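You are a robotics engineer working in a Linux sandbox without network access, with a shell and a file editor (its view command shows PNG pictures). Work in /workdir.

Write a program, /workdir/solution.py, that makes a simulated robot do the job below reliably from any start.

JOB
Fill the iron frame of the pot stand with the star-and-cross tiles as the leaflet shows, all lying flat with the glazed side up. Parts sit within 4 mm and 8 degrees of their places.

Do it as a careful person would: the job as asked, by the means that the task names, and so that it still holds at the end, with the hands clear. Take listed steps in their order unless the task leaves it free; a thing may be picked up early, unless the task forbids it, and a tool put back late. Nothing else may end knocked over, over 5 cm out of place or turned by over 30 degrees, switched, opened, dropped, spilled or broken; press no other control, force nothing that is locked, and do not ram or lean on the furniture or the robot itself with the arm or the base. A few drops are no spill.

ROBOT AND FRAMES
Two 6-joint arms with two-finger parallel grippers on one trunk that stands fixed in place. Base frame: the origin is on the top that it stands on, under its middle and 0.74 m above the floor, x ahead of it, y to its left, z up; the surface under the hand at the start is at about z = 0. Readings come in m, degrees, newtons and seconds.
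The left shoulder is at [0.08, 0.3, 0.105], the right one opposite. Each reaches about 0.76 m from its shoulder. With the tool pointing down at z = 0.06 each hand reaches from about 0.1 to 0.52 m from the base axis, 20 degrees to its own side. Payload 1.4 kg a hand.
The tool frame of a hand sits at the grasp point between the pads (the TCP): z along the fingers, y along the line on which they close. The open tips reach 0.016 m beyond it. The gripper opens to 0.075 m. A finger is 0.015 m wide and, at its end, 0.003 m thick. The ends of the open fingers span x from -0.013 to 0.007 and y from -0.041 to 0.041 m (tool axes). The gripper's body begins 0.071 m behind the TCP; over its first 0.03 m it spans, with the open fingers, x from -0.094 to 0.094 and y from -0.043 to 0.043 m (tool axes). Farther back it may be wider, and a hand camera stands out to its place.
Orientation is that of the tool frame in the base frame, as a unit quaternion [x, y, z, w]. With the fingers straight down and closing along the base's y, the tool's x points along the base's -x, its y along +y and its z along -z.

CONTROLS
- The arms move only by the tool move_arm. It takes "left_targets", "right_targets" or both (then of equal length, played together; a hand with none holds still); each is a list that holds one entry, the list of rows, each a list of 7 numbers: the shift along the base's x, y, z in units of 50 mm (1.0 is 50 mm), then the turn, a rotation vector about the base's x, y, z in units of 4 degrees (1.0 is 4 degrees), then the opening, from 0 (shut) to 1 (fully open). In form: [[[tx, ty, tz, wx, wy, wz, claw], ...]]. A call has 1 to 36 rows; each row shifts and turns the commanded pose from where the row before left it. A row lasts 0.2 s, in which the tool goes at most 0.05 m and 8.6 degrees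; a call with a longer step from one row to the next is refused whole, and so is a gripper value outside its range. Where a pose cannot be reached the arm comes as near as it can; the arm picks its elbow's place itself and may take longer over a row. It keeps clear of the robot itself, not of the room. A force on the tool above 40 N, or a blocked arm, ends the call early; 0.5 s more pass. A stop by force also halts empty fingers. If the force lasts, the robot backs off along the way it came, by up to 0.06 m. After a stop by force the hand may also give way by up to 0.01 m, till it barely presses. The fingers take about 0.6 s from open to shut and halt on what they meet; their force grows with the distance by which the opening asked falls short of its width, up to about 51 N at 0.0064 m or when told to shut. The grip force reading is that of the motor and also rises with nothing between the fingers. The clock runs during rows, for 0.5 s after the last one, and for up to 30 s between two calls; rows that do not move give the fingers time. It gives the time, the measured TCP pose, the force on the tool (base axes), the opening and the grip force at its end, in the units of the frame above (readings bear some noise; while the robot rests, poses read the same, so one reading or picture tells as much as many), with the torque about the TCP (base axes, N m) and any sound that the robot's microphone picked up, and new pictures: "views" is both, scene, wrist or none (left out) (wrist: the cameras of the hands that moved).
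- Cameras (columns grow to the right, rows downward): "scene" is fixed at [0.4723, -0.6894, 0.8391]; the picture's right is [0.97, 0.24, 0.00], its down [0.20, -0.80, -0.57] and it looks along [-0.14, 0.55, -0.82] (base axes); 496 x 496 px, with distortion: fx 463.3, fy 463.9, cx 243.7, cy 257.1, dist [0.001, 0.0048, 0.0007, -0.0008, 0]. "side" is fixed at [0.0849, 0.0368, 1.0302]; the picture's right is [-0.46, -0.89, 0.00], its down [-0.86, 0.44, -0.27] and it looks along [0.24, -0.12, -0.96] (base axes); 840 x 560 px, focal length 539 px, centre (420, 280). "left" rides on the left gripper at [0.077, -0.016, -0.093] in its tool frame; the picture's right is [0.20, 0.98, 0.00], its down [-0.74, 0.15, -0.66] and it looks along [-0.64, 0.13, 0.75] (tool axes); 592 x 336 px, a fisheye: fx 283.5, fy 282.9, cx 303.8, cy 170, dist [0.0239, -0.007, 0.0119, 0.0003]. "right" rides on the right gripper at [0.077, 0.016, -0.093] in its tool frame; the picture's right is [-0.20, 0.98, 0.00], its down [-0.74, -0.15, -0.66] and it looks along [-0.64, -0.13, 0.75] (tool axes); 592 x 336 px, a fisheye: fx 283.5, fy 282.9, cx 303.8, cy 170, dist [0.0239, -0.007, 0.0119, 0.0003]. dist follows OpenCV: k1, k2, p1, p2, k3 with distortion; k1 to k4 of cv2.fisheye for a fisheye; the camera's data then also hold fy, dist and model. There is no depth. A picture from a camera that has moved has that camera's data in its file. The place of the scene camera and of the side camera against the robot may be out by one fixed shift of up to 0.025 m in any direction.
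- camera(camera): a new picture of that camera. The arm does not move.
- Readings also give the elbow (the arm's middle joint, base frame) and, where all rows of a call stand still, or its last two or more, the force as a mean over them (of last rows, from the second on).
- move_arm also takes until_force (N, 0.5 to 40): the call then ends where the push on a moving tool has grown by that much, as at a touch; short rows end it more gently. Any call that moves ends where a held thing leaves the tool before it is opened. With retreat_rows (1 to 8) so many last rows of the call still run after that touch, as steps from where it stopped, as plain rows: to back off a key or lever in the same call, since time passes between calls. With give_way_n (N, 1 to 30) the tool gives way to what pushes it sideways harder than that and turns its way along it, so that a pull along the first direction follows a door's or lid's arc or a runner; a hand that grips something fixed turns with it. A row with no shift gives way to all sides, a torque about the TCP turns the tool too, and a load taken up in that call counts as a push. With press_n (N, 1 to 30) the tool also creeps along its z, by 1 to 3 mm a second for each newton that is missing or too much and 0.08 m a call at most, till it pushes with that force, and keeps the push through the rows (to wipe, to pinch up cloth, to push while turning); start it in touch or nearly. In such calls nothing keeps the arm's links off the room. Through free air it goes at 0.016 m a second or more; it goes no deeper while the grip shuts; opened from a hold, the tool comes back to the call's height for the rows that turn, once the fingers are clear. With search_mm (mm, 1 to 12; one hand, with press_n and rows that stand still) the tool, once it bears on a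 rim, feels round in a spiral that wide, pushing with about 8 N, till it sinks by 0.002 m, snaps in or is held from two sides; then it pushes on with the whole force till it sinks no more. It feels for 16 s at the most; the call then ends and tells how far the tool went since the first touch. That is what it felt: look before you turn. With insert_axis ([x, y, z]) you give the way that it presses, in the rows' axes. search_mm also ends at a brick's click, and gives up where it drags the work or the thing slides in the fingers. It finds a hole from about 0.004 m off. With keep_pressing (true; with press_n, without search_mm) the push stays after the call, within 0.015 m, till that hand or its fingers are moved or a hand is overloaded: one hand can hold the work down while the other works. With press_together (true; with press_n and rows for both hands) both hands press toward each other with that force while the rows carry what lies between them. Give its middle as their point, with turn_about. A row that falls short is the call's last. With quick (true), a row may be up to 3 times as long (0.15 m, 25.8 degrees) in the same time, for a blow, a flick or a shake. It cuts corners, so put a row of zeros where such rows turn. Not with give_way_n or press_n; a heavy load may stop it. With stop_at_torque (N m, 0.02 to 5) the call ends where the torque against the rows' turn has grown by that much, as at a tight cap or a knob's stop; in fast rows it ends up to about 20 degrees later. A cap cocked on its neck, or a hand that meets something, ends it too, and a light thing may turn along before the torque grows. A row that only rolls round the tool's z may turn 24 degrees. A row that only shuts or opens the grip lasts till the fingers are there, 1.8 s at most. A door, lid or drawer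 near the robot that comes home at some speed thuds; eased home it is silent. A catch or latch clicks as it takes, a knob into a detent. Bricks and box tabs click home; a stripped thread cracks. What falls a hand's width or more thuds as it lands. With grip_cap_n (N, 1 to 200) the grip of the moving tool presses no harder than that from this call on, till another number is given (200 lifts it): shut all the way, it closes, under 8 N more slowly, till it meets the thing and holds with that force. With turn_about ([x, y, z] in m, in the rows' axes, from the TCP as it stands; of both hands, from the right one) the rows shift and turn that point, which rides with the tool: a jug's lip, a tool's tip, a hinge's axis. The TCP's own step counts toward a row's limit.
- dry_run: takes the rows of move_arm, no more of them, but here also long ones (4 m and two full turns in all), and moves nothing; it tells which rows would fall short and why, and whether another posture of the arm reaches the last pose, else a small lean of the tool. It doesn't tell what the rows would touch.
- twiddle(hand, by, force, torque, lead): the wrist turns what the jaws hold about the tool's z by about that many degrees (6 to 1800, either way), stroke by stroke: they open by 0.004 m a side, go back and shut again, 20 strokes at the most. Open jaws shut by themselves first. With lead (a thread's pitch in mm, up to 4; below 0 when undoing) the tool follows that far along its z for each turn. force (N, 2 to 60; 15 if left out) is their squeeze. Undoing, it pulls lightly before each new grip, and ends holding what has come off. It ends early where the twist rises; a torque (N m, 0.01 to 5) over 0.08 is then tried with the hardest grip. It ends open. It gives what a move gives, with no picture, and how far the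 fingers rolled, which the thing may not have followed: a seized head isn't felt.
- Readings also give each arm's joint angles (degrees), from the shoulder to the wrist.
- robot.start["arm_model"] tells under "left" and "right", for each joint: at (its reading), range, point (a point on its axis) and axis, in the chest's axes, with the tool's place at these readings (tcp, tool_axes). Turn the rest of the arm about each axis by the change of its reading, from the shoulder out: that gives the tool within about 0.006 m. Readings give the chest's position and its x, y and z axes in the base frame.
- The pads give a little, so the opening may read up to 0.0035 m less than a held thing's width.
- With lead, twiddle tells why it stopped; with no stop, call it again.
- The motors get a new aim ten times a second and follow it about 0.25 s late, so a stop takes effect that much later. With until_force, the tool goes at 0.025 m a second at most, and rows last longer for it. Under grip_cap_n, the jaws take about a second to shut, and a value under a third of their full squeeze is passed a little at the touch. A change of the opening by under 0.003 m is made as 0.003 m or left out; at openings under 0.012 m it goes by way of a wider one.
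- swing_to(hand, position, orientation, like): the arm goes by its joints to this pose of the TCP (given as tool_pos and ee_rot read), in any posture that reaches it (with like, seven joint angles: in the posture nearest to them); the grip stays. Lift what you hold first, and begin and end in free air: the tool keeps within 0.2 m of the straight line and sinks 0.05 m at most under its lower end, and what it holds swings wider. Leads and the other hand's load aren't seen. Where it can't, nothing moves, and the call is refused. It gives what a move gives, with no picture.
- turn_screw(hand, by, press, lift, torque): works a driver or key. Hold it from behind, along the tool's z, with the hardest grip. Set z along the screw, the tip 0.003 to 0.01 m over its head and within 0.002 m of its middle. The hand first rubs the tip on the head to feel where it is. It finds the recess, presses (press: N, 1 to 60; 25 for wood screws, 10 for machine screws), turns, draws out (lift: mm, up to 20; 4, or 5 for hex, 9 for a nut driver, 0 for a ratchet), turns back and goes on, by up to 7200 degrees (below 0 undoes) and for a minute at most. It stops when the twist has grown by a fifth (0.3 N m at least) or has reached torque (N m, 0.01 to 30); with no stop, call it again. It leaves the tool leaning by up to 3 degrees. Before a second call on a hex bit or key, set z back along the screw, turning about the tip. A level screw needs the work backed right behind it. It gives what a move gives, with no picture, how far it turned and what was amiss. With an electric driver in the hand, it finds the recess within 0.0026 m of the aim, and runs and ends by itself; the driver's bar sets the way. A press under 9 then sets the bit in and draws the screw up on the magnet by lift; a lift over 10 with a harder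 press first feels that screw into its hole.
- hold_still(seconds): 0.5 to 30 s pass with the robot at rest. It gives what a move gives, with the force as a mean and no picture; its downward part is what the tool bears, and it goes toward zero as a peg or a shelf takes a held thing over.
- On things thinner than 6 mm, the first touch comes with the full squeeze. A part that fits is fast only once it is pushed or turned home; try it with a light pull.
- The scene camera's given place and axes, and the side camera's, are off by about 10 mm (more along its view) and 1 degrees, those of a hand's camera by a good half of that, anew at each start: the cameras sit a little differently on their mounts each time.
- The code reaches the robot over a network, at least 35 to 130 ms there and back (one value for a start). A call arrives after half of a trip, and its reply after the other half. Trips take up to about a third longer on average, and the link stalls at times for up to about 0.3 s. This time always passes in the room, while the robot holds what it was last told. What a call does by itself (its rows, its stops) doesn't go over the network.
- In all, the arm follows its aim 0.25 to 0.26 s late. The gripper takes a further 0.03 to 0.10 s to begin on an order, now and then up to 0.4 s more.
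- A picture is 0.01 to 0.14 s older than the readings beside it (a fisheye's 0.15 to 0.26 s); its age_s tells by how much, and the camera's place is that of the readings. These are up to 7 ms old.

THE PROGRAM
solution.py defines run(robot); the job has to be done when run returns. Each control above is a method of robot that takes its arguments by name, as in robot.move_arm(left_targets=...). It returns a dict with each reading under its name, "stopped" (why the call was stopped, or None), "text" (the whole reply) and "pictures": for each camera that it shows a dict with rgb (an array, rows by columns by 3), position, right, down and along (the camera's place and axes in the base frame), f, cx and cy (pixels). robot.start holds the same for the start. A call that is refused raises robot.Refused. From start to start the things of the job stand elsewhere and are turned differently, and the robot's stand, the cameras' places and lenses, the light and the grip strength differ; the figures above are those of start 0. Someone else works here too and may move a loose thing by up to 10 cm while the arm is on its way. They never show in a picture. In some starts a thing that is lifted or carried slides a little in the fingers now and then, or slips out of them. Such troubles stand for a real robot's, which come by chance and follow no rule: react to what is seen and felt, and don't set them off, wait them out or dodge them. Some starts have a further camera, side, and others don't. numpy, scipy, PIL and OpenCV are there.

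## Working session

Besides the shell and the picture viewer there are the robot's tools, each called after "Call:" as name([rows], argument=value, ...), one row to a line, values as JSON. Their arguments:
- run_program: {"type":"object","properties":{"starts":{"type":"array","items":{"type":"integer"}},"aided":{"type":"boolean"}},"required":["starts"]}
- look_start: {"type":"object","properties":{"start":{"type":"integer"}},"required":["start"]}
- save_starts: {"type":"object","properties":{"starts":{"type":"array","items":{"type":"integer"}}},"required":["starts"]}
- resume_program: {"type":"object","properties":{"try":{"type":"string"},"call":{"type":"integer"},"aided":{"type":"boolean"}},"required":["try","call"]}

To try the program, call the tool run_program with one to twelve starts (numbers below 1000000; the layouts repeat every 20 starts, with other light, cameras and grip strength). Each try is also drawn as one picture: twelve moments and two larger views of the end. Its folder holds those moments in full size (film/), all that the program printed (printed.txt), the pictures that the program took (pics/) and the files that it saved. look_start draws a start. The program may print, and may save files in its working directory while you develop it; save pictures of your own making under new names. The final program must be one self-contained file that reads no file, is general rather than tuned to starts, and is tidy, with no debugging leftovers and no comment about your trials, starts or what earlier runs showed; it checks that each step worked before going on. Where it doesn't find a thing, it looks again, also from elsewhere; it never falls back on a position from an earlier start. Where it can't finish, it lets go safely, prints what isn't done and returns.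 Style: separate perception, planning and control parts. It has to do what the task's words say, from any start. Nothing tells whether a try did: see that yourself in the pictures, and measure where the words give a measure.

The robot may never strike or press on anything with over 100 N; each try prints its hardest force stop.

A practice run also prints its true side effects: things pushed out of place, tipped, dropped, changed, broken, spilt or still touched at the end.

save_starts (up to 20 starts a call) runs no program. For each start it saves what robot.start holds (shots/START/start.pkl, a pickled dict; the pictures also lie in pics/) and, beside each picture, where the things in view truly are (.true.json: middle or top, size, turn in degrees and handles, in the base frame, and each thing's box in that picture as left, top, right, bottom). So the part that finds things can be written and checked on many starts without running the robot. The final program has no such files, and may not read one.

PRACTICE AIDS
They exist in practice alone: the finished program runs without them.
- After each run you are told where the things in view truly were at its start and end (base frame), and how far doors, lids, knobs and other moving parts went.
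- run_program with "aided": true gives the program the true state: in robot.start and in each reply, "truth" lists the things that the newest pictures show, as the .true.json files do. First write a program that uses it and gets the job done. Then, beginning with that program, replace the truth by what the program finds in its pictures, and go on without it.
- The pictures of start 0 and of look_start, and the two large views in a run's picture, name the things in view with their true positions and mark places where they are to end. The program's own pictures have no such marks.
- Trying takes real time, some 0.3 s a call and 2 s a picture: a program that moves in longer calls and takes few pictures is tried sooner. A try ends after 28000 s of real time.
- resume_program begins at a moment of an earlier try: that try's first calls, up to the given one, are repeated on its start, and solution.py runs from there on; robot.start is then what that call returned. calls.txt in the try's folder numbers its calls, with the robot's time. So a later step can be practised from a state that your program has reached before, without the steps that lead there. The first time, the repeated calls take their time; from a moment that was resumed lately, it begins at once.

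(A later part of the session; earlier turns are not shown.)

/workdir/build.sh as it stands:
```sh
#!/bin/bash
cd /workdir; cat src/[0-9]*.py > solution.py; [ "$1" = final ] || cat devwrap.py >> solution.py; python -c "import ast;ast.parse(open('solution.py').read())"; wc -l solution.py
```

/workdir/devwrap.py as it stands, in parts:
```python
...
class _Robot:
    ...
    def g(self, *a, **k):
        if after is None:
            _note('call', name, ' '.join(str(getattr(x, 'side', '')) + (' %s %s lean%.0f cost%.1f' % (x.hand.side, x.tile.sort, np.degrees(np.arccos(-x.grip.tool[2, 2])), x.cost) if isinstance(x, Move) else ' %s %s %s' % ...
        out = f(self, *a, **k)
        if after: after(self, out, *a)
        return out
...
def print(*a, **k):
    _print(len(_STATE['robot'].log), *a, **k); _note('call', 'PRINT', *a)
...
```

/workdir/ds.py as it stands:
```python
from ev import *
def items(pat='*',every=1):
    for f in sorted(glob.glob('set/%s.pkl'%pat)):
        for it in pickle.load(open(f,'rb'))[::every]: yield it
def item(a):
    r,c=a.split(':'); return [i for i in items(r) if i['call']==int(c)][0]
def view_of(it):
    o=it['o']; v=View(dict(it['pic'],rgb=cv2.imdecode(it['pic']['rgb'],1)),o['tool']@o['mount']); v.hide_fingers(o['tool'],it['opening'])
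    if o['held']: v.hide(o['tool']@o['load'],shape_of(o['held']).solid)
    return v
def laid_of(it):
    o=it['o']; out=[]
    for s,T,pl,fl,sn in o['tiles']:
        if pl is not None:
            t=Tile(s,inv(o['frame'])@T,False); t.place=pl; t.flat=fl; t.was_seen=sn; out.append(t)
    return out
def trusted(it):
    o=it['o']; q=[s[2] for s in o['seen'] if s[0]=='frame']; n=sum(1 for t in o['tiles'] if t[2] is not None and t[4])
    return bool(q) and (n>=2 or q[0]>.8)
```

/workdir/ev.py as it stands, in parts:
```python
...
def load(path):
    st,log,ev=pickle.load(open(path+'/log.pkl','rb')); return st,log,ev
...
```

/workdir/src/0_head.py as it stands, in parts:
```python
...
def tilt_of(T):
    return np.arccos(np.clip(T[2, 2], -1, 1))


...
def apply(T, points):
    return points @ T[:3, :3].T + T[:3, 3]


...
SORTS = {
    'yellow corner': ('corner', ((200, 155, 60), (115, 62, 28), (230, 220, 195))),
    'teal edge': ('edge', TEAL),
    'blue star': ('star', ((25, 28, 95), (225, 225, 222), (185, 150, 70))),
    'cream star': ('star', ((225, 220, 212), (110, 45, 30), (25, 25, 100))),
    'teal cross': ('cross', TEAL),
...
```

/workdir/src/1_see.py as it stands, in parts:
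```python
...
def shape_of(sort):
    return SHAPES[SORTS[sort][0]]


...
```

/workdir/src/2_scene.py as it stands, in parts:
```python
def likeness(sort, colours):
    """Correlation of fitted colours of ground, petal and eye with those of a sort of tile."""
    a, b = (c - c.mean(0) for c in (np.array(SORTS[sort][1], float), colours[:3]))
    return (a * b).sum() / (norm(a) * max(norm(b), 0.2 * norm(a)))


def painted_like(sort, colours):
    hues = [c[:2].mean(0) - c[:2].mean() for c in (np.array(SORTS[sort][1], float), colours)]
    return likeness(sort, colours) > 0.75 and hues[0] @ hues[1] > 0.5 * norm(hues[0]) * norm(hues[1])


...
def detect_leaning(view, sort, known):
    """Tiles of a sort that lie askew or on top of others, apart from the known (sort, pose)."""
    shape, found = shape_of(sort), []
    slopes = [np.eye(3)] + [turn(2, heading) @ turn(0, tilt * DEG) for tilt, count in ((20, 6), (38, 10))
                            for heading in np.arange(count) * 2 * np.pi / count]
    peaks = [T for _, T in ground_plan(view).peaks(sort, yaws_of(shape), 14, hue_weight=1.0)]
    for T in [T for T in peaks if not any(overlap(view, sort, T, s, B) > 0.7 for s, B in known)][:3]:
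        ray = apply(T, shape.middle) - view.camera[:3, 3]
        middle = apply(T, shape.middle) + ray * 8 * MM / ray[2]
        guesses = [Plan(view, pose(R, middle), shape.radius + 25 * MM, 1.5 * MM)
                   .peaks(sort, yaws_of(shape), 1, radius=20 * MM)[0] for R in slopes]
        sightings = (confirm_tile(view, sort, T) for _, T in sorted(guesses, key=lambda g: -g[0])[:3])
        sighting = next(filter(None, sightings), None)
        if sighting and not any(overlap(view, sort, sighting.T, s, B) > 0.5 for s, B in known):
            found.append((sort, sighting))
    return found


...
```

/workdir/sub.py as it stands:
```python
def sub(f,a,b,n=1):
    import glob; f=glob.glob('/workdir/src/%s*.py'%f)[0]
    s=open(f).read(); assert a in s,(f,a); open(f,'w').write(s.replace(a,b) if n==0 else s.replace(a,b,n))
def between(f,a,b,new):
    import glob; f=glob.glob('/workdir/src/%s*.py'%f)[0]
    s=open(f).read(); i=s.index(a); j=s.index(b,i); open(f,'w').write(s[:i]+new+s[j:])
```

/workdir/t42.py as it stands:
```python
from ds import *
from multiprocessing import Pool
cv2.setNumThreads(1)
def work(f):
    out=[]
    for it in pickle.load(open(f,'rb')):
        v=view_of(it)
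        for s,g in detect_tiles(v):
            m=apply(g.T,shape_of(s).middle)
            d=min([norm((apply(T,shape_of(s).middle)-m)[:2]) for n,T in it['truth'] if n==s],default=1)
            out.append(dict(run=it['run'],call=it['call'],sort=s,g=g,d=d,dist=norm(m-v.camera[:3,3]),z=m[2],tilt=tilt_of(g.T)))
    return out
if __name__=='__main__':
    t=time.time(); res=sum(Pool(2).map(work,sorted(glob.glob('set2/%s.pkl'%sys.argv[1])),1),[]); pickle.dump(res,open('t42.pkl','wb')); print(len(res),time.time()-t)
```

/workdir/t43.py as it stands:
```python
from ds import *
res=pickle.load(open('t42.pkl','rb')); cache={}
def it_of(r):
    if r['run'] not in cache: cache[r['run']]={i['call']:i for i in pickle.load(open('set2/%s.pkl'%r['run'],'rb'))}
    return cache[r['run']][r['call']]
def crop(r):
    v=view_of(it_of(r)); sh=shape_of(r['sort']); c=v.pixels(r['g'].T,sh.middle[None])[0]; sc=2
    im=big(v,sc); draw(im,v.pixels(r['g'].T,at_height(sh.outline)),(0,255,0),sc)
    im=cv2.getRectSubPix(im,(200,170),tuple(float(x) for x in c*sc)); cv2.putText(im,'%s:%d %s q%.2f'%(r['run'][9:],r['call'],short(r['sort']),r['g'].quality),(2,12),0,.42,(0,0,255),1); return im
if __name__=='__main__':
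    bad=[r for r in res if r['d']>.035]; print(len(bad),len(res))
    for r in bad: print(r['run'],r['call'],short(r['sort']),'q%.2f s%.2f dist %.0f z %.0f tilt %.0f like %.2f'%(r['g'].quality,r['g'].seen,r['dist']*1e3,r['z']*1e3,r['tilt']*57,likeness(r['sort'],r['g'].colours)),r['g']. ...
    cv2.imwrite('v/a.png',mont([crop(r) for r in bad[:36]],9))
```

```bash
cd /workdir && OMP_NUM_THREADS=1 OPENBLAS_NUM_THREADS=1 timeout 570 python t42.py '012*'; python t43.py; cat > t48.py <<'E'
from ds import *
# leaning detection: false finds in search pictures
for a,sort in (('012_start0:243','yellow corner'),('012_start0:466','yellow corner'),('012_start0:473','yellow corner'),('012_start18:251','teal edge'),('012_start22:162','yellow corner')):
    r,c=a.split(':'); it=[i for i in pickle.load(open('set2/%s.pkl'%r,'rb')) if i['call']==int(c)][0]; v=view_of(it); o=it['o']
    known=[(s,T) for s,T,pl,fl,sn in o['tiles'] if SORTS[s][1]==SORTS[sort][1] and (pl is not None or s!=sort)]
    t=time.time(); f=detect_leaning(v,sort,known)
    print(a,[((apply(g.T,shape_of(s).middle)*1e3).round(),round(tilt_of(g.T)*57),round(g.quality,2),round(g.seen,2),g.colours.round().tolist()) for s,g in f],time.time()-t)
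E
python t48.py
```

```text
602 335.10112619400024
0 602
012_start0:243 [] 5.456770658493042
012_start0:466 [] 6.181907653808594
012_start0:473 [] 6.0500078201293945
012_start18:251 [(array([344., 273.,  17.]), 48, np.float64(0.87), np.float64(1.0), [[81.0, 86.0, 82.0], [81.0, 88.0, 83.0], [102.0, 108.0, 103.0], [101.0, 107.0, 102.0]])] 8.453979969024658
012_start22:162 [] 6.054883241653442Traceback (most recent call last):
  File "/workdir/t43.py", line 13, in <module>
    cv2.imwrite('v/a.png',mont([crop(r) for r in bad[:36]],9))
                          ~~~~^^^^^^^^^^^^^^^^^^^^^^^^^^^^^^^
  File "/workdir/mont.py", line 4, in mont
    h=max(i.shape[0] for i in ims); w=max(i.shape[1] for i in ims)
ValueError: max() iterable argument is empty
```

```bash
cd /workdir && cat > ed.py <<'E'
from sub import *
between('2','def likeness(','def painted_like','''def likeness(sort, colours, faintest=0.2):
    """Correlation of fitted colours of ground, petal and eye with those of a sort; less for faint ones."""
    a, b = (c - c.mean(0) for c in (np.array(SORTS[sort][1], float), colours[:3]))
    return (a * b).sum() / (norm(a) * max(norm(b), faintest * norm(a)))


''')
sub('2','''        sighting = next(filter(None, sightings), None)
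''','''        sighting = next((s for s in sightings if s and likeness(sort, s.colours, 0.45) > 0.75), None)
''')
E
python ed.py && ./build.sh
```

```text
2214 solution.py
```

Call:
run_program(starts=[0,18,28,29,30,31,32,33,34,35], aided=true)

```text
start 0: the program ran to its end; ended at 1524 s after 1000 calls; force stops 0; side effects: none; picture: runs/013_start0/film.png
truly, at the start (base frame, m): iron tile frame middle [0.412, -0.163, 0.009], turned -106.0 degrees; teal edge tile middle [0.264, -0.394, 0.014], turned -96.0 degrees; yellow corner tile middle [0.331, -0.52, 0.014], turned -98.0 degrees; cream star tile middle [0.458, 0.184, 0.014], turned -91.0 degrees; teal edge tile middle [0.333, -0.394, 0.014], turned -89.0 degrees; yellow corner tile middle [0.404, -0.517, 0.014], turned -83.0 degrees; yellow corner tile middle [0.469, -0.522, 0.014], turned -92.0 degrees; teal edge tile middle [0.402, -0.398, 0.014], turned -94.0 degrees; blue star tile middle [0.461, 0.044, 0.014], turned -84.0 degrees; blue star tile middle [0.282, 0.18, 0.014], turned -98.0 degrees; teal edge tile middle [0.471, -0.398, 0.014], turned -87.0 degrees; cream star tile middle [0.285, 0.04, 0.014], turned -77.0 degrees; yellow corner tile middle [0.266, -0.515, 0.014], turned -88.0 degrees; teal cross tile middle [0.372, 0.112, 0.014], turned -84.0 degrees; star tile tray middle [0.372, 0.112, 0.007], turned -89.0 degrees; edge tile tray middle [0.364, -0.446, 0.007], turned -92.0 degrees
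truly, at the end (base frame, m): iron tile frame middle [0.412, -0.163, 0.009], turned -106.0 degrees; teal edge tile middle [0.359, -0.147, 0.015], turned -106.0 degrees; yellow corner tile middle [0.374, -0.095, 0.015], turned -106.0 degrees; cream star tile middle [0.366, -0.189, 0.015], turned -16.0 degrees; teal edge tile middle [0.465, -0.179, 0.015], turned 75.0 degrees; yellow corner tile middle [0.451, -0.23, 0.015], turned 74.0 degrees; yellow corner tile middle [0.481, -0.125, 0.015], turned 164.0 degrees; teal edge tile middle [0.399, -0.216, 0.015], turned -16.0 degrees; blue star tile middle [0.387, -0.117, 0.015], turned -152.0 degrees; blue star tile middle [0.437, -0.208, 0.015], turned 76.0 degrees; teal edge tile middle [0.427, -0.11, 0.015], turned 164.0 degrees; cream star tile middle [0.456, -0.138, 0.015], turned -107.0 degrees; yellow corner tile middle [0.344, -0.201, 0.015], turned -16.0 degrees; teal cross tile middle [0.412, -0.164, 0.015], turned 75.0 degrees; edge tile tray middle [0.364, -0.446, 0.007], turned -92.0 degrees; star tile tray middle [0.372, 0.112, 0.007], turned -89.0 degrees
594 Setback: the blue star tile is not where it was.
878 Setback: the teal cross tile is not where it was.
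927 Setback: the arm fell short.
935 Setback: the arm fell short.
1000 All tiles lie flat in their places.
1000 calls 1000 time 1523.8

start 18: the program ran to its end; ended at 1294 s after 836 calls; force stops 0; side effects: none; picture: runs/013_start18/film.png
truly, at the start (base frame, m): iron tile frame middle [0.38, -0.12, 0.009], turned -79.0 degrees; teal edge tile middle [0.254, -0.346, 0.014], turned -95.0 degrees; yellow corner tile middle [0.323, -0.47, 0.014], turned -97.0 degrees; cream star tile middle [0.406, 0.215, 0.014], turned -89.0 degrees; teal edge tile middle [0.323, -0.345, 0.014], turned -88.0 degrees; yellow corner tile middle [0.395, -0.467, 0.014], turned -82.0 degrees; yellow corner tile middle [0.461, -0.471, 0.014], turned -91.0 degrees; teal edge tile middle [0.392, -0.348, 0.014], turned -93.0 degrees; blue star tile middle [0.414, 0.075, 0.014], turned -82.0 degrees; blue star tile middle [0.23, 0.205, 0.014], turned -96.0 degrees; teal edge tile middle [0.461, -0.347, 0.014], turned -86.0 degrees; cream star tile middle [0.238, 0.066, 0.014], turned -75.0 degrees; yellow corner tile middle [0.258, -0.467, 0.014], turned -87.0 degrees; teal cross tile middle [0.322, 0.14, 0.014], turned -82.0 degrees; star tile tray middle [0.322, 0.14, 0.007], turned -87.0 degrees; edge tile tray middle [0.355, -0.397, 0.007], turned -91.0 degrees
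truly, at the end (base frame, m): iron tile frame middle [0.38, -0.12, 0.009], turned -79.0 degrees; teal edge tile middle [0.325, -0.131, 0.015], turned -79.0 degrees; yellow corner tile middle [0.423, -0.055, 0.015], turned -169.0 degrees; cream star tile middle [0.409, -0.077, 0.015], turned -124.0 degrees; teal edge tile middle [0.367, -0.067, 0.015], turned -169.0 degrees; yellow corner tile middle [0.315, -0.077, 0.015], turned -79.0 degrees; yellow corner tile middle [0.444, -0.162, 0.015], turned 102.0 degrees; teal edge tile middle [0.391, -0.174, 0.015], turned 12.0 degrees; blue star tile middle [0.336, -0.091, 0.015], turned 58.0 degrees; blue star tile middle [0.422, -0.149, 0.015], turned -34.0 degrees; teal edge tile middle [0.434, -0.111, 0.015], turned 101.0 degrees; cream star tile middle [0.35, -0.164, 0.015], turned 57.0 degrees; yellow corner tile middle [0.337, -0.185, 0.015], turned 11.0 degrees; teal cross tile middle [0.378, -0.121, 0.015], turned -169.0 degrees; edge tile tray middle [0.355, -0.397, 0.007], turned -91.0 degrees; star tile tray middle [0.322, 0.14, 0.007], turned -87.0 degrees
452 Setback: stopped in row 5 (right hand): the held thing left the tool; the commanded pose is now the measured one.
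780 Setback: the arm did not get where it was sent.
836 All tiles lie flat in their places.
836 calls 836 time 1294.0

start 28: the program ran to its end; ended at 1285 s after 916 calls; force stops 0; side effects: none; picture: runs/013_start28/film.png
truly, at the start (base frame, m): iron tile frame middle [0.42, -0.218, 0.009], turned -75.0 degrees; teal edge tile middle [0.273, -0.451, 0.014], turned -94.0 degrees; yellow corner tile middle [0.344, -0.574, 0.014], turned -96.0 degrees; cream star tile middle [0.423, 0.115, 0.014], turned -98.0 degrees; teal edge tile middle [0.342, -0.449, 0.014], turned -87.0 degrees; yellow corner tile middle [0.416, -0.57, 0.014], turned -81.0 degrees; yellow corner tile middle [0.482, -0.573, 0.014], turned -90.0 degrees; teal edge tile middle [0.411, -0.451, 0.014], turned -92.0 degrees; blue star tile middle [0.408, -0.024, 0.014], turned -91.0 degrees; blue star tile middle [0.248, 0.134, 0.014], turned -105.0 degrees; teal edge tile middle [0.48, -0.448, 0.014], turned -85.0 degrees; cream star tile middle [0.233, -0.005, 0.014], turned -84.0 degrees; yellow corner tile middle [0.279, -0.571, 0.014], turned -86.0 degrees; teal cross tile middle [0.328, 0.055, 0.014], turned -91.0 degrees; edge tile tray middle [0.375, -0.5, 0.007], turned -90.0 degrees; star tile tray middle [0.328, 0.055, 0.007], turned -96.0 degrees
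truly, at the end (base frame, m): iron tile frame middle [0.42, -0.218, 0.009], turned -75.0 degrees; teal edge tile middle [0.366, -0.231, 0.015], turned -75.0 degrees; yellow corner tile middle [0.352, -0.179, 0.015], turned -76.0 degrees; cream star tile middle [0.446, -0.174, 0.015], turned -122.0 degrees; teal edge tile middle [0.436, -0.271, 0.015], turned 15.0 degrees; yellow corner tile middle [0.459, -0.151, 0.015], turned -165.0 degrees; yellow corner tile middle [0.381, -0.286, 0.015], turned 15.0 degrees; teal edge tile middle [0.403, -0.167, 0.015], turned -165.0 degrees; blue star tile middle [0.465, -0.245, 0.015], turned -120.0 degrees; blue star tile middle [0.374, -0.193, 0.015], turned 150.0 degrees; teal edge tile middle [0.473, -0.206, 0.015], turned 105.0 degrees; cream star tile middle [0.393, -0.264, 0.015], turned -165.0 degrees; yellow corner tile middle [0.487, -0.257, 0.015], turned 106.0 degrees; teal cross tile middle [0.418, -0.22, 0.015], turned -75.0 degrees; edge tile tray middle [0.375, -0.5, 0.007], turned -90.0 degrees; star tile tray middle [0.328, 0.055, 0.007], turned -96.0 degrees
513 Setback: the blue star tile is not where it was.
866 Setback: the fingers do not get down beside the teal cross tile.
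916 All tiles lie flat in their places.
916 calls 916 time 1284.7

start 29: the program ran to its end; ended at 997 s after 696 calls; force stops 0; side effects: none; picture: runs/013_start29/film.png
truly, at the start (base frame, m): iron tile frame middle [0.42, -0.263, 0.009], turned -90.0 degrees; teal edge tile middle [0.273, -0.451, 0.014], turned -94.0 degrees; yellow corner tile middle [0.344, -0.574, 0.014], turned -96.0 degrees; cream star tile middle [0.439, 0.096, 0.014], turned -100.0 degrees; teal edge tile middle [0.342, -0.449, 0.014], turned -87.0 degrees; yellow corner tile middle [0.416, -0.57, 0.014], turned -81.0 degrees; yellow corner tile middle [0.482, -0.573, 0.014], turned -90.0 degrees; teal edge tile middle [0.411, -0.451, 0.014], turned -92.0 degrees; blue star tile middle [0.419, -0.043, 0.014], turned -93.0 degrees; blue star tile middle [0.264, 0.121, 0.014], turned -107.0 degrees; teal edge tile middle [0.48, -0.448, 0.014], turned -85.0 degrees; cream star tile middle [0.245, -0.018, 0.014], turned -86.0 degrees; yellow corner tile middle [0.279, -0.571, 0.014], turned -86.0 degrees; teal cross tile middle [0.342, 0.039, 0.014], turned -93.0 degrees; edge tile tray middle [0.375, -0.5, 0.007], turned -90.0 degrees; star tile tray middle [0.342, 0.039, 0.007], turned -98.0 degrees
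truly, at the end (base frame, m): iron tile frame middle [0.42, -0.263, 0.009], turned -90.0 degrees; teal edge tile middle [0.418, -0.209, 0.015], turned 180.0 degrees; yellow corner tile middle [0.472, -0.208, 0.015], turned -179.0 degrees; cream star tile middle [0.383, -0.301, 0.015], turned 91.0 degrees; teal edge tile middle [0.475, -0.263, 0.015], turned 91.0 degrees; yellow corner tile middle [0.365, -0.319, 0.015], turned 0.0 degrees; yellow corner tile middle [0.365, -0.209, 0.015], turned -90.0 degrees; teal edge tile middle [0.42, -0.318, 0.015], turned 0.0 degrees; blue star tile middle [0.455, -0.3, 0.015], turned -135.0 degrees; blue star tile middle [0.382, -0.227, 0.015], turned 90.0 degrees; teal edge tile middle [0.365, -0.264, 0.015], turned -90.0 degrees; cream star tile middle [0.455, -0.226, 0.015], turned 1.0 degrees; yellow corner tile middle [0.475, -0.318, 0.015], turned 90.0 degrees; teal cross tile middle [0.418, -0.265, 0.015], turned -90.0 degrees; edge tile tray middle [0.375, -0.5, 0.007], turned -90.0 degrees; star tile tray middle [0.342, 0.039, 0.007], turned -98.0 degrees
696 All tiles lie flat in their places.
696 calls 696 time 997.3

start 30: the program ran to its end; ended at 1169 s after 790 calls; force stops 0; side effects: none; picture: runs/013_start30/film.png
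truly, at the start (base frame, m): iron tile frame middle [0.416, -0.144, 0.009], turned -78.0 degrees; teal edge tile middle [0.266, -0.349, 0.014], turned -100.0 degrees; yellow corner tile middle [0.324, -0.479, 0.014], turned -102.0 degrees; cream star tile middle [0.411, 0.212, 0.014], turned -85.0 degrees; teal edge tile middle [0.335, -0.354, 0.014], turned -93.0 degrees; yellow corner tile middle [0.397, -0.481, 0.014], turned -87.0 degrees; yellow corner tile middle [0.461, -0.491, 0.014], turned -96.0 degrees; teal edge tile middle [0.403, -0.362, 0.014], turned -98.0 degrees; blue star tile middle [0.43, 0.073, 0.014], turned -78.0 degrees; blue star tile middle [0.237, 0.189, 0.014], turned -92.0 degrees; teal edge tile middle [0.472, -0.367, 0.014], turned -91.0 degrees; cream star tile middle [0.255, 0.05, 0.014], turned -71.0 degrees; yellow corner tile middle [0.26, -0.469, 0.014], turned -92.0 degrees; teal cross tile middle [0.333, 0.131, 0.014], turned -78.0 degrees; star tile tray middle [0.333, 0.131, 0.007], turned -83.0 degrees; edge tile tray middle [0.363, -0.408, 0.007], turned -96.0 degrees
truly, at the end (base frame, m): iron tile frame middle [0.416, -0.144, 0.009], turned -78.0 degrees; teal edge tile middle [0.362, -0.153, 0.015], turned -78.0 degrees; yellow corner tile middle [0.374, -0.208, 0.015], turned 11.0 degrees; cream star tile middle [0.444, -0.1, 0.015], turned -169.0 degrees; teal edge tile middle [0.402, -0.09, 0.015], turned -168.0 degrees; yellow corner tile middle [0.481, -0.187, 0.015], turned 102.0 degrees; yellow corner tile middle [0.351, -0.102, 0.015], turned -78.0 degrees; teal edge tile middle [0.428, -0.197, 0.015], turned 12.0 degrees; blue star tile middle [0.372, -0.116, 0.015], turned -78.0 degrees; blue star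 tile middle [0.459, -0.172, 0.015], turned -123.0 degrees; teal edge tile middle [0.47, -0.134, 0.015], turned 102.0 degrees; cream star tile middle [0.388, -0.187, 0.015], turned 56.0 degrees; yellow corner tile middle [0.458, -0.079, 0.015], turned -169.0 degrees; teal cross tile middle [0.416, -0.145, 0.015], turned -79.0 degrees; edge tile tray middle [0.363, -0.408, 0.007], turned -96.0 degrees; star tile tray middle [0.333, 0.131, 0.007], turned -83.0 degrees
734 Setback: the teal cross tile is not where it was.
790 All tiles lie flat in their places.
790 calls 790 time 1169.5

start 31: the program ran to its end; ended at 1052 s after 724 calls; force stops 0; side effects: none; picture: runs/013_start31/film.png
truly, at the start (base frame, m): iron tile frame middle [0.318, -0.193, 0.009], turned -85.0 degrees; teal edge tile middle [0.214, -0.453, 0.014], turned -96.0 degrees; yellow corner tile middle [0.281, -0.579, 0.014], turned -98.0 degrees; cream star tile middle [0.4, 0.136, 0.014], turned -96.0 degrees; teal edge tile middle [0.283, -0.453, 0.014], turned -89.0 degrees; yellow corner tile middle [0.353, -0.577, 0.014], turned -83.0 degrees; yellow corner tile middle [0.419, -0.582, 0.014], turned -92.0 degrees; teal edge tile middle [0.352, -0.457, 0.014], turned -94.0 degrees; blue star tile middle [0.391, -0.004, 0.014], turned -89.0 degrees; blue star tile middle [0.224, 0.147, 0.014], turned -103.0 degrees; teal edge tile middle [0.421, -0.458, 0.014], turned -87.0 degrees; cream star tile middle [0.215, 0.007, 0.014], turned -82.0 degrees; yellow corner tile middle [0.216, -0.573, 0.014], turned -88.0 degrees; teal cross tile middle [0.307, 0.071, 0.014], turned -89.0 degrees; edge tile tray middle [0.315, -0.506, 0.007], turned -92.0 degrees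; star tile tray middle [0.307, 0.071, 0.007], turned -94.0 degrees
truly, at the end (base frame, m): iron tile frame middle [0.318, -0.193, 0.009], turned -85.0 degrees; teal edge tile middle [0.264, -0.198, 0.015], turned -85.0 degrees; yellow corner tile middle [0.258, -0.142, 0.015], turned -85.0 degrees; cream star tile middle [0.351, -0.154, 0.015], turned -175.0 degrees; teal edge tile middle [0.324, -0.247, 0.015], turned 5.0 degrees; yellow corner tile middle [0.378, -0.243, 0.015], turned 95.0 degrees; yellow corner tile middle [0.267, -0.252, 0.015], turned 5.0 degrees; teal edge tile middle [0.312, -0.138, 0.015], turned -176.0 degrees; blue star tile middle [0.357, -0.225, 0.015], turned -175.0 degrees; blue star tile middle [0.278, -0.159, 0.015], turned -175.0 degrees; teal edge tile middle [0.373, -0.188, 0.015], turned 95.0 degrees; cream star tile middle [0.284, -0.233, 0.015], turned -175.0 degrees; yellow corner tile middle [0.369, -0.133, 0.015], turned -175.0 degrees; teal cross tile middle [0.316, -0.194, 0.015], turned -85.0 degrees; edge tile tray middle [0.315, -0.506, 0.007], turned -92.0 degrees; pot stand leaflet middle [0.597, -0.22, 0.133], turned -90.0 degrees
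724 All tiles lie flat in their places.
724 calls 724 time 1052.4

start 32: the program ran to its end; ended at 1233 s after 806 calls; force stops 0; side effects: none; picture: runs/013_start32/film.png
truly, at the start (base frame, m): iron tile frame middle [0.437, -0.207, 0.009], turned -99.0 degrees; teal edge tile middle [0.271, -0.45, 0.014], turned -94.0 degrees; yellow corner tile middle [0.342, -0.573, 0.014], turned -96.0 degrees; cream star tile middle [0.463, 0.13, 0.014], turned -92.0 degrees; teal edge tile middle [0.34, -0.448, 0.014], turned -87.0 degrees; yellow corner tile middle [0.414, -0.568, 0.014], turned -81.0 degrees; yellow corner tile middle [0.48, -0.571, 0.014], turned -90.0 degrees; teal edge tile middle [0.409, -0.449, 0.014], turned -92.0 degrees; blue star tile middle [0.463, -0.01, 0.014], turned -85.0 degrees; blue star tile middle [0.287, 0.13, 0.014], turned -99.0 degrees; teal edge tile middle [0.478, -0.447, 0.014], turned -85.0 degrees; cream star tile middle [0.287, -0.01, 0.014], turned -78.0 degrees; yellow corner tile middle [0.277, -0.57, 0.014], turned -86.0 degrees; teal cross tile middle [0.375, 0.06, 0.014], turned -85.0 degrees; edge tile tray middle [0.373, -0.499, 0.007], turned -90.0 degrees; star tile tray middle [0.375, 0.06, 0.007], turned -90.0 degrees
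truly, at the end (base frame, m): iron tile frame middle [0.437, -0.207, 0.009], turned -99.0 degrees; teal edge tile middle [0.383, -0.198, 0.015], turned -98.0 degrees; yellow corner tile middle [0.374, -0.254, 0.015], turned -9.0 degrees; cream star tile middle [0.479, -0.176, 0.015], turned -101.0 degrees; teal edge tile middle [0.43, -0.262, 0.015], turned -9.0 degrees; yellow corner tile middle [0.391, -0.144, 0.015], turned -99.0 degrees; yellow corner tile middle [0.483, -0.27, 0.015], turned 83.0 degrees; teal edge tile middle [0.444, -0.153, 0.015], turned 171.0 degrees; blue star tile middle [0.406, -0.165, 0.015], turned 126.0 degrees; blue star tile middle [0.468, -0.25, 0.015], turned -142.0 degrees; teal edge tile middle [0.491, -0.217, 0.015], turned 82.0 degrees; cream star tile middle [0.395, -0.239, 0.015], turned 36.0 degrees; yellow corner tile middle [0.5, -0.161, 0.015], turned 171.0 degrees; teal cross tile middle [0.437, -0.207, 0.015], turned -101.0 degrees; edge tile tray middle [0.373, -0.499, 0.007], turned -90.0 degrees; pot stand leaflet middle [0.647, -0.22, 0.133], turned -90.0 degrees
296 Setback: the teal edge tile is not where it was.
806 All tiles lie flat in their places.
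806 calls 806 time 1232.6

start 33: the program ran to its end; ended at 1333 s after 876 calls; force stops 0; side effects: none; picture: runs/013_start33/film.png
truly, at the start (base frame, m): iron tile frame middle [0.406, -0.131, 0.009], turned -92.0 degrees; teal edge tile middle [0.273, -0.401, 0.014], turned -94.0 degrees; yellow corner tile middle [0.344, -0.524, 0.014], turned -96.0 degrees; cream star tile middle [0.452, 0.19, 0.014], turned -89.0 degrees; teal edge tile middle [0.342, -0.399, 0.014], turned -87.0 degrees; yellow corner tile middle [0.416, -0.52, 0.014], turned -81.0 degrees; yellow corner tile middle [0.482, -0.523, 0.014], turned -90.0 degrees; teal edge tile middle [0.411, -0.401, 0.014], turned -92.0 degrees; blue star tile middle [0.459, 0.05, 0.014], turned -82.0 degrees; blue star tile middle [0.276, 0.182, 0.014], turned -96.0 degrees; teal edge tile middle [0.48, -0.398, 0.014], turned -85.0 degrees; cream star tile middle [0.283, 0.042, 0.014], turned -75.0 degrees; yellow corner tile middle [0.279, -0.521, 0.014], turned -86.0 degrees; teal cross tile middle [0.367, 0.116, 0.014], turned -82.0 degrees; star tile tray middle [0.367, 0.116, 0.007], turned -87.0 degrees; edge tile tray middle [0.375, -0.45, 0.007], turned -90.0 degrees
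truly, at the end (base frame, m): iron tile frame middle [0.406, -0.131, 0.009], turned -92.0 degrees; teal edge tile middle [0.351, -0.129, 0.015], turned -92.0 degrees; yellow corner tile middle [0.349, -0.184, 0.015], turned -2.0 degrees; cream star tile middle [0.445, -0.096, 0.015], turned -3.0 degrees; teal edge tile middle [0.406, -0.186, 0.015], turned -2.0 degrees; yellow corner tile middle [0.459, -0.189, 0.015], turned 88.0 degrees; yellow corner tile middle [0.353, -0.074, 0.015], turned -92.0 degrees; teal edge tile middle [0.407, -0.077, 0.015], turned 177.0 degrees; blue star tile middle [0.442, -0.17, 0.015], turned 132.0 degrees; blue star tile middle [0.372, -0.093, 0.015], turned 178.0 degrees; teal edge tile middle [0.461, -0.136, 0.015], turned 87.0 degrees; cream star tile middle [0.369, -0.167, 0.015], turned -137.0 degrees; yellow corner tile middle [0.464, -0.078, 0.015], turned 177.0 degrees; teal cross tile middle [0.408, -0.133, 0.015], turned 87.0 degrees; edge tile tray middle [0.375, -0.45, 0.007], turned -90.0 degrees; star tile tray middle [0.367, 0.116, 0.007], turned -87.0 degrees
876 All tiles lie flat in their places.
876 calls 876 time 1333.2

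start 34: the program ran to its end; ended at 1132 s after 748 calls; force stops 0; side effects: none; picture: runs/013_start34/film.png
truly, at the start (base frame, m): iron tile frame middle [0.312, -0.21, 0.009], turned -64.0 degrees; teal edge tile middle [0.219, -0.448, 0.014], turned -98.0 degrees; yellow corner tile middle [0.281, -0.576, 0.014], turned -100.0 degrees; cream star tile middle [0.394, 0.131, 0.014], turned -92.0 degrees; teal edge tile middle [0.288, -0.451, 0.014], turned -91.0 degrees; yellow corner tile middle [0.354, -0.576, 0.014], turned -85.0 degrees; yellow corner tile middle [0.419, -0.584, 0.014], turned -94.0 degrees; teal edge tile middle [0.357, -0.457, 0.014], turned -96.0 degrees; blue star tile middle [0.395, -0.009, 0.014], turned -85.0 degrees; blue star tile middle [0.218, 0.131, 0.014], turned -99.0 degrees; teal edge tile middle [0.426, -0.46, 0.014], turned -89.0 degrees; cream star tile middle [0.219, -0.009, 0.014], turned -78.0 degrees; yellow corner tile middle [0.216, -0.568, 0.014], turned -90.0 degrees; teal cross tile middle [0.306, 0.061, 0.014], turned -85.0 degrees; edge tile tray middle [0.318, -0.504, 0.007], turned -94.0 degrees; star tile tray middle [0.306, 0.061, 0.007], turned -90.0 degrees
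truly, at the end (base frame, m): iron tile frame middle [0.312, -0.21, 0.009], turned -64.0 degrees; teal edge tile middle [0.262, -0.234, 0.015], turned -64.0 degrees; yellow corner tile middle [0.337, -0.136, 0.015], turned -154.0 degrees; cream star tile middle [0.328, -0.16, 0.015], turned -153.0 degrees; teal edge tile middle [0.337, -0.259, 0.015], turned 26.0 degrees; yellow corner tile middle [0.238, -0.184, 0.015], turned -64.0 degrees; yellow corner tile middle [0.384, -0.235, 0.015], turned 117.0 degrees; teal edge tile middle [0.286, -0.161, 0.015], turned -154.0 degrees; blue star tile middle [0.361, -0.227, 0.015], turned 162.0 degrees; blue star tile middle [0.263, -0.194, 0.015], turned 26.0 degrees; teal edge tile middle [0.362, -0.187, 0.015], turned 116.0 degrees; cream star tile middle [0.295, -0.26, 0.015], turned 160.0 degrees; yellow corner tile middle [0.286, -0.284, 0.015], turned 26.0 degrees; teal cross tile middle [0.311, -0.212, 0.015], turned -65.0 degrees; edge tile tray middle [0.318, -0.504, 0.007], turned -94.0 degrees; pot stand leaflet middle [0.597, -0.22, 0.133], turned -90.0 degrees
390 Setback: the blue star tile is not where it was.
748 All tiles lie flat in their places.
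748 calls 748 time 1131.8

start 35: the program ran to its end; ended at 1281 s after 810 calls; force stops 0; side effects: none; picture: runs/013_start35/film.png
truly, at the start (base frame, m): iron tile frame middle [0.378, -0.119, 0.009], turned -86.0 degrees; teal edge tile middle [0.254, -0.354, 0.014], turned -94.0 degrees; yellow corner tile middle [0.326, -0.476, 0.014], turned -96.0 degrees; cream star tile middle [0.417, 0.239, 0.014], turned -85.0 degrees; teal edge tile middle [0.323, -0.351, 0.014], turned -87.0 degrees; yellow corner tile middle [0.398, -0.471, 0.014], turned -81.0 degrees; yellow corner tile middle [0.464, -0.474, 0.014], turned -90.0 degrees; teal edge tile middle [0.392, -0.352, 0.014], turned -92.0 degrees; blue star tile middle [0.433, 0.1, 0.014], turned -78.0 degrees; blue star tile middle [0.242, 0.219, 0.014], turned -92.0 degrees; teal edge tile middle [0.461, -0.35, 0.014], turned -85.0 degrees; cream star tile middle [0.258, 0.08, 0.014], turned -71.0 degrees; yellow corner tile middle [0.261, -0.474, 0.014], turned -86.0 degrees; teal cross tile middle [0.338, 0.159, 0.014], turned -78.0 degrees; edge tile tray middle [0.357, -0.402, 0.007], turned -90.0 degrees; star tile tray middle [0.338, 0.159, 0.007], turned -83.0 degrees
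truly, at the end (base frame, m): iron tile frame middle [0.378, -0.119, 0.009], turned -86.0 degrees; teal edge tile middle [0.323, -0.122, 0.015], turned -86.0 degrees; yellow corner tile middle [0.319, -0.068, 0.015], turned -86.0 degrees; cream star tile middle [0.413, -0.08, 0.015], turned -43.0 degrees; teal edge tile middle [0.374, -0.064, 0.015], turned -177.0 degrees; yellow corner tile middle [0.328, -0.178, 0.015], turned 6.0 degrees; yellow corner tile middle [0.437, -0.169, 0.015], turned 94.0 degrees; teal edge tile middle [0.384, -0.173, 0.015], turned 4.0 degrees; blue star tile middle [0.418, -0.153, 0.015], turned -176.0 degrees; blue star tile middle [0.339, -0.086, 0.015], turned 4.0 degrees; teal edge tile middle [0.433, -0.117, 0.015], turned 94.0 degrees; cream star tile middle [0.345, -0.158, 0.015], turned -176.0 degrees; yellow corner tile middle [0.429, -0.059, 0.015], turned -176.0 degrees; teal cross tile middle [0.379, -0.121, 0.015], turned -175.0 degrees; edge tile tray middle [0.357, -0.402, 0.007], turned -90.0 degrees; star tile tray middle [0.338, 0.159, 0.007], turned -83.0 degrees
759 Setback: the teal cross tile is not where it was.
810 All tiles lie flat in their places.
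810 calls 810 time 1280.8
```

```bash
cd /workdir && cp -r src src_bak5 && python rep.py 013 2>&1 | tail -80
```

```text
013_start0 1523s 1000 ok13 worst [2.2 2.  0. ] {'search': 2, 'set_down': 3, 'correct': 5, 'tamp': 2, 'shove': 11} slips []
     594 Setback: the blue star tile is not where it was.
     878 Setback: the teal cross tile is not where it was.
     927 Setback: the arm fell short.
     935 Setback: the arm fell short.
013_start18 1294s 836 ok13 worst [2.7 2.  0. ] {'search': 1, 'set_down': 1, 'correct': 1, 'shove': 8} slips []
     452 Setback: stopped in row 5 (right hand): the held thing left the tool; the commanded pose is now the measured one.
     780 Setback: the arm did not get where it was sent.
013_start28 1284s 916 ok13 worst [3.3 2.  0. ] {'search': 1, 'set_down': 1, 'correct': 6, 'shove': 12} slips ['177:yco(4mm,2)']
     513 Setback: the blue star tile is not where it was.
     866 Setback: the fingers do not get down beside the teal cross tile.
013_start29 997s 696 ok13 worst [2.6 1.  0. ] {'set_down': 1, 'correct': 1, 'shove': 6} slips []
013_start30 1169s 790 ok13 worst [2.9 1.  0. ] {'search': 1, 'set_down': 1, 'correct': 3, 'shove': 9} slips ['566:cst(1mm,3)']
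     734 Setback: the teal cross tile is not where it was.
013_start31 1052s 724 ok13 worst [2.1 1.  0. ] {'set_down': 1, 'correct': 1, 'shove': 9} slips []
013_start32 1232s 806 ok13 worst [2.5 2.  0. ] {'search': 1, 'set_down': 1, 'correct': 3, 'shove': 10} slips []
     296 Setback: the teal edge tile is not where it was.
013_start33 1333s 876 ok13 worst [3.3 1.  0. ] {'set_down': 2, 'correct': 9, 'shove': 13} slips []
013_start34 1131s 748 ok13 worst [2.3 1.  0. ] {'search': 1, 'correct': 2, 'shove': 11} slips []
     390 Setback: the blue star tile is not where it was.
013_start35 1280s 810 ok13 worst [2.2 2.  0. ] {'search': 1, 'set_down': 3, 'correct': 5, 'shove': 13} slips []
     759 Setback: the teal cross tile is not where it was.
```

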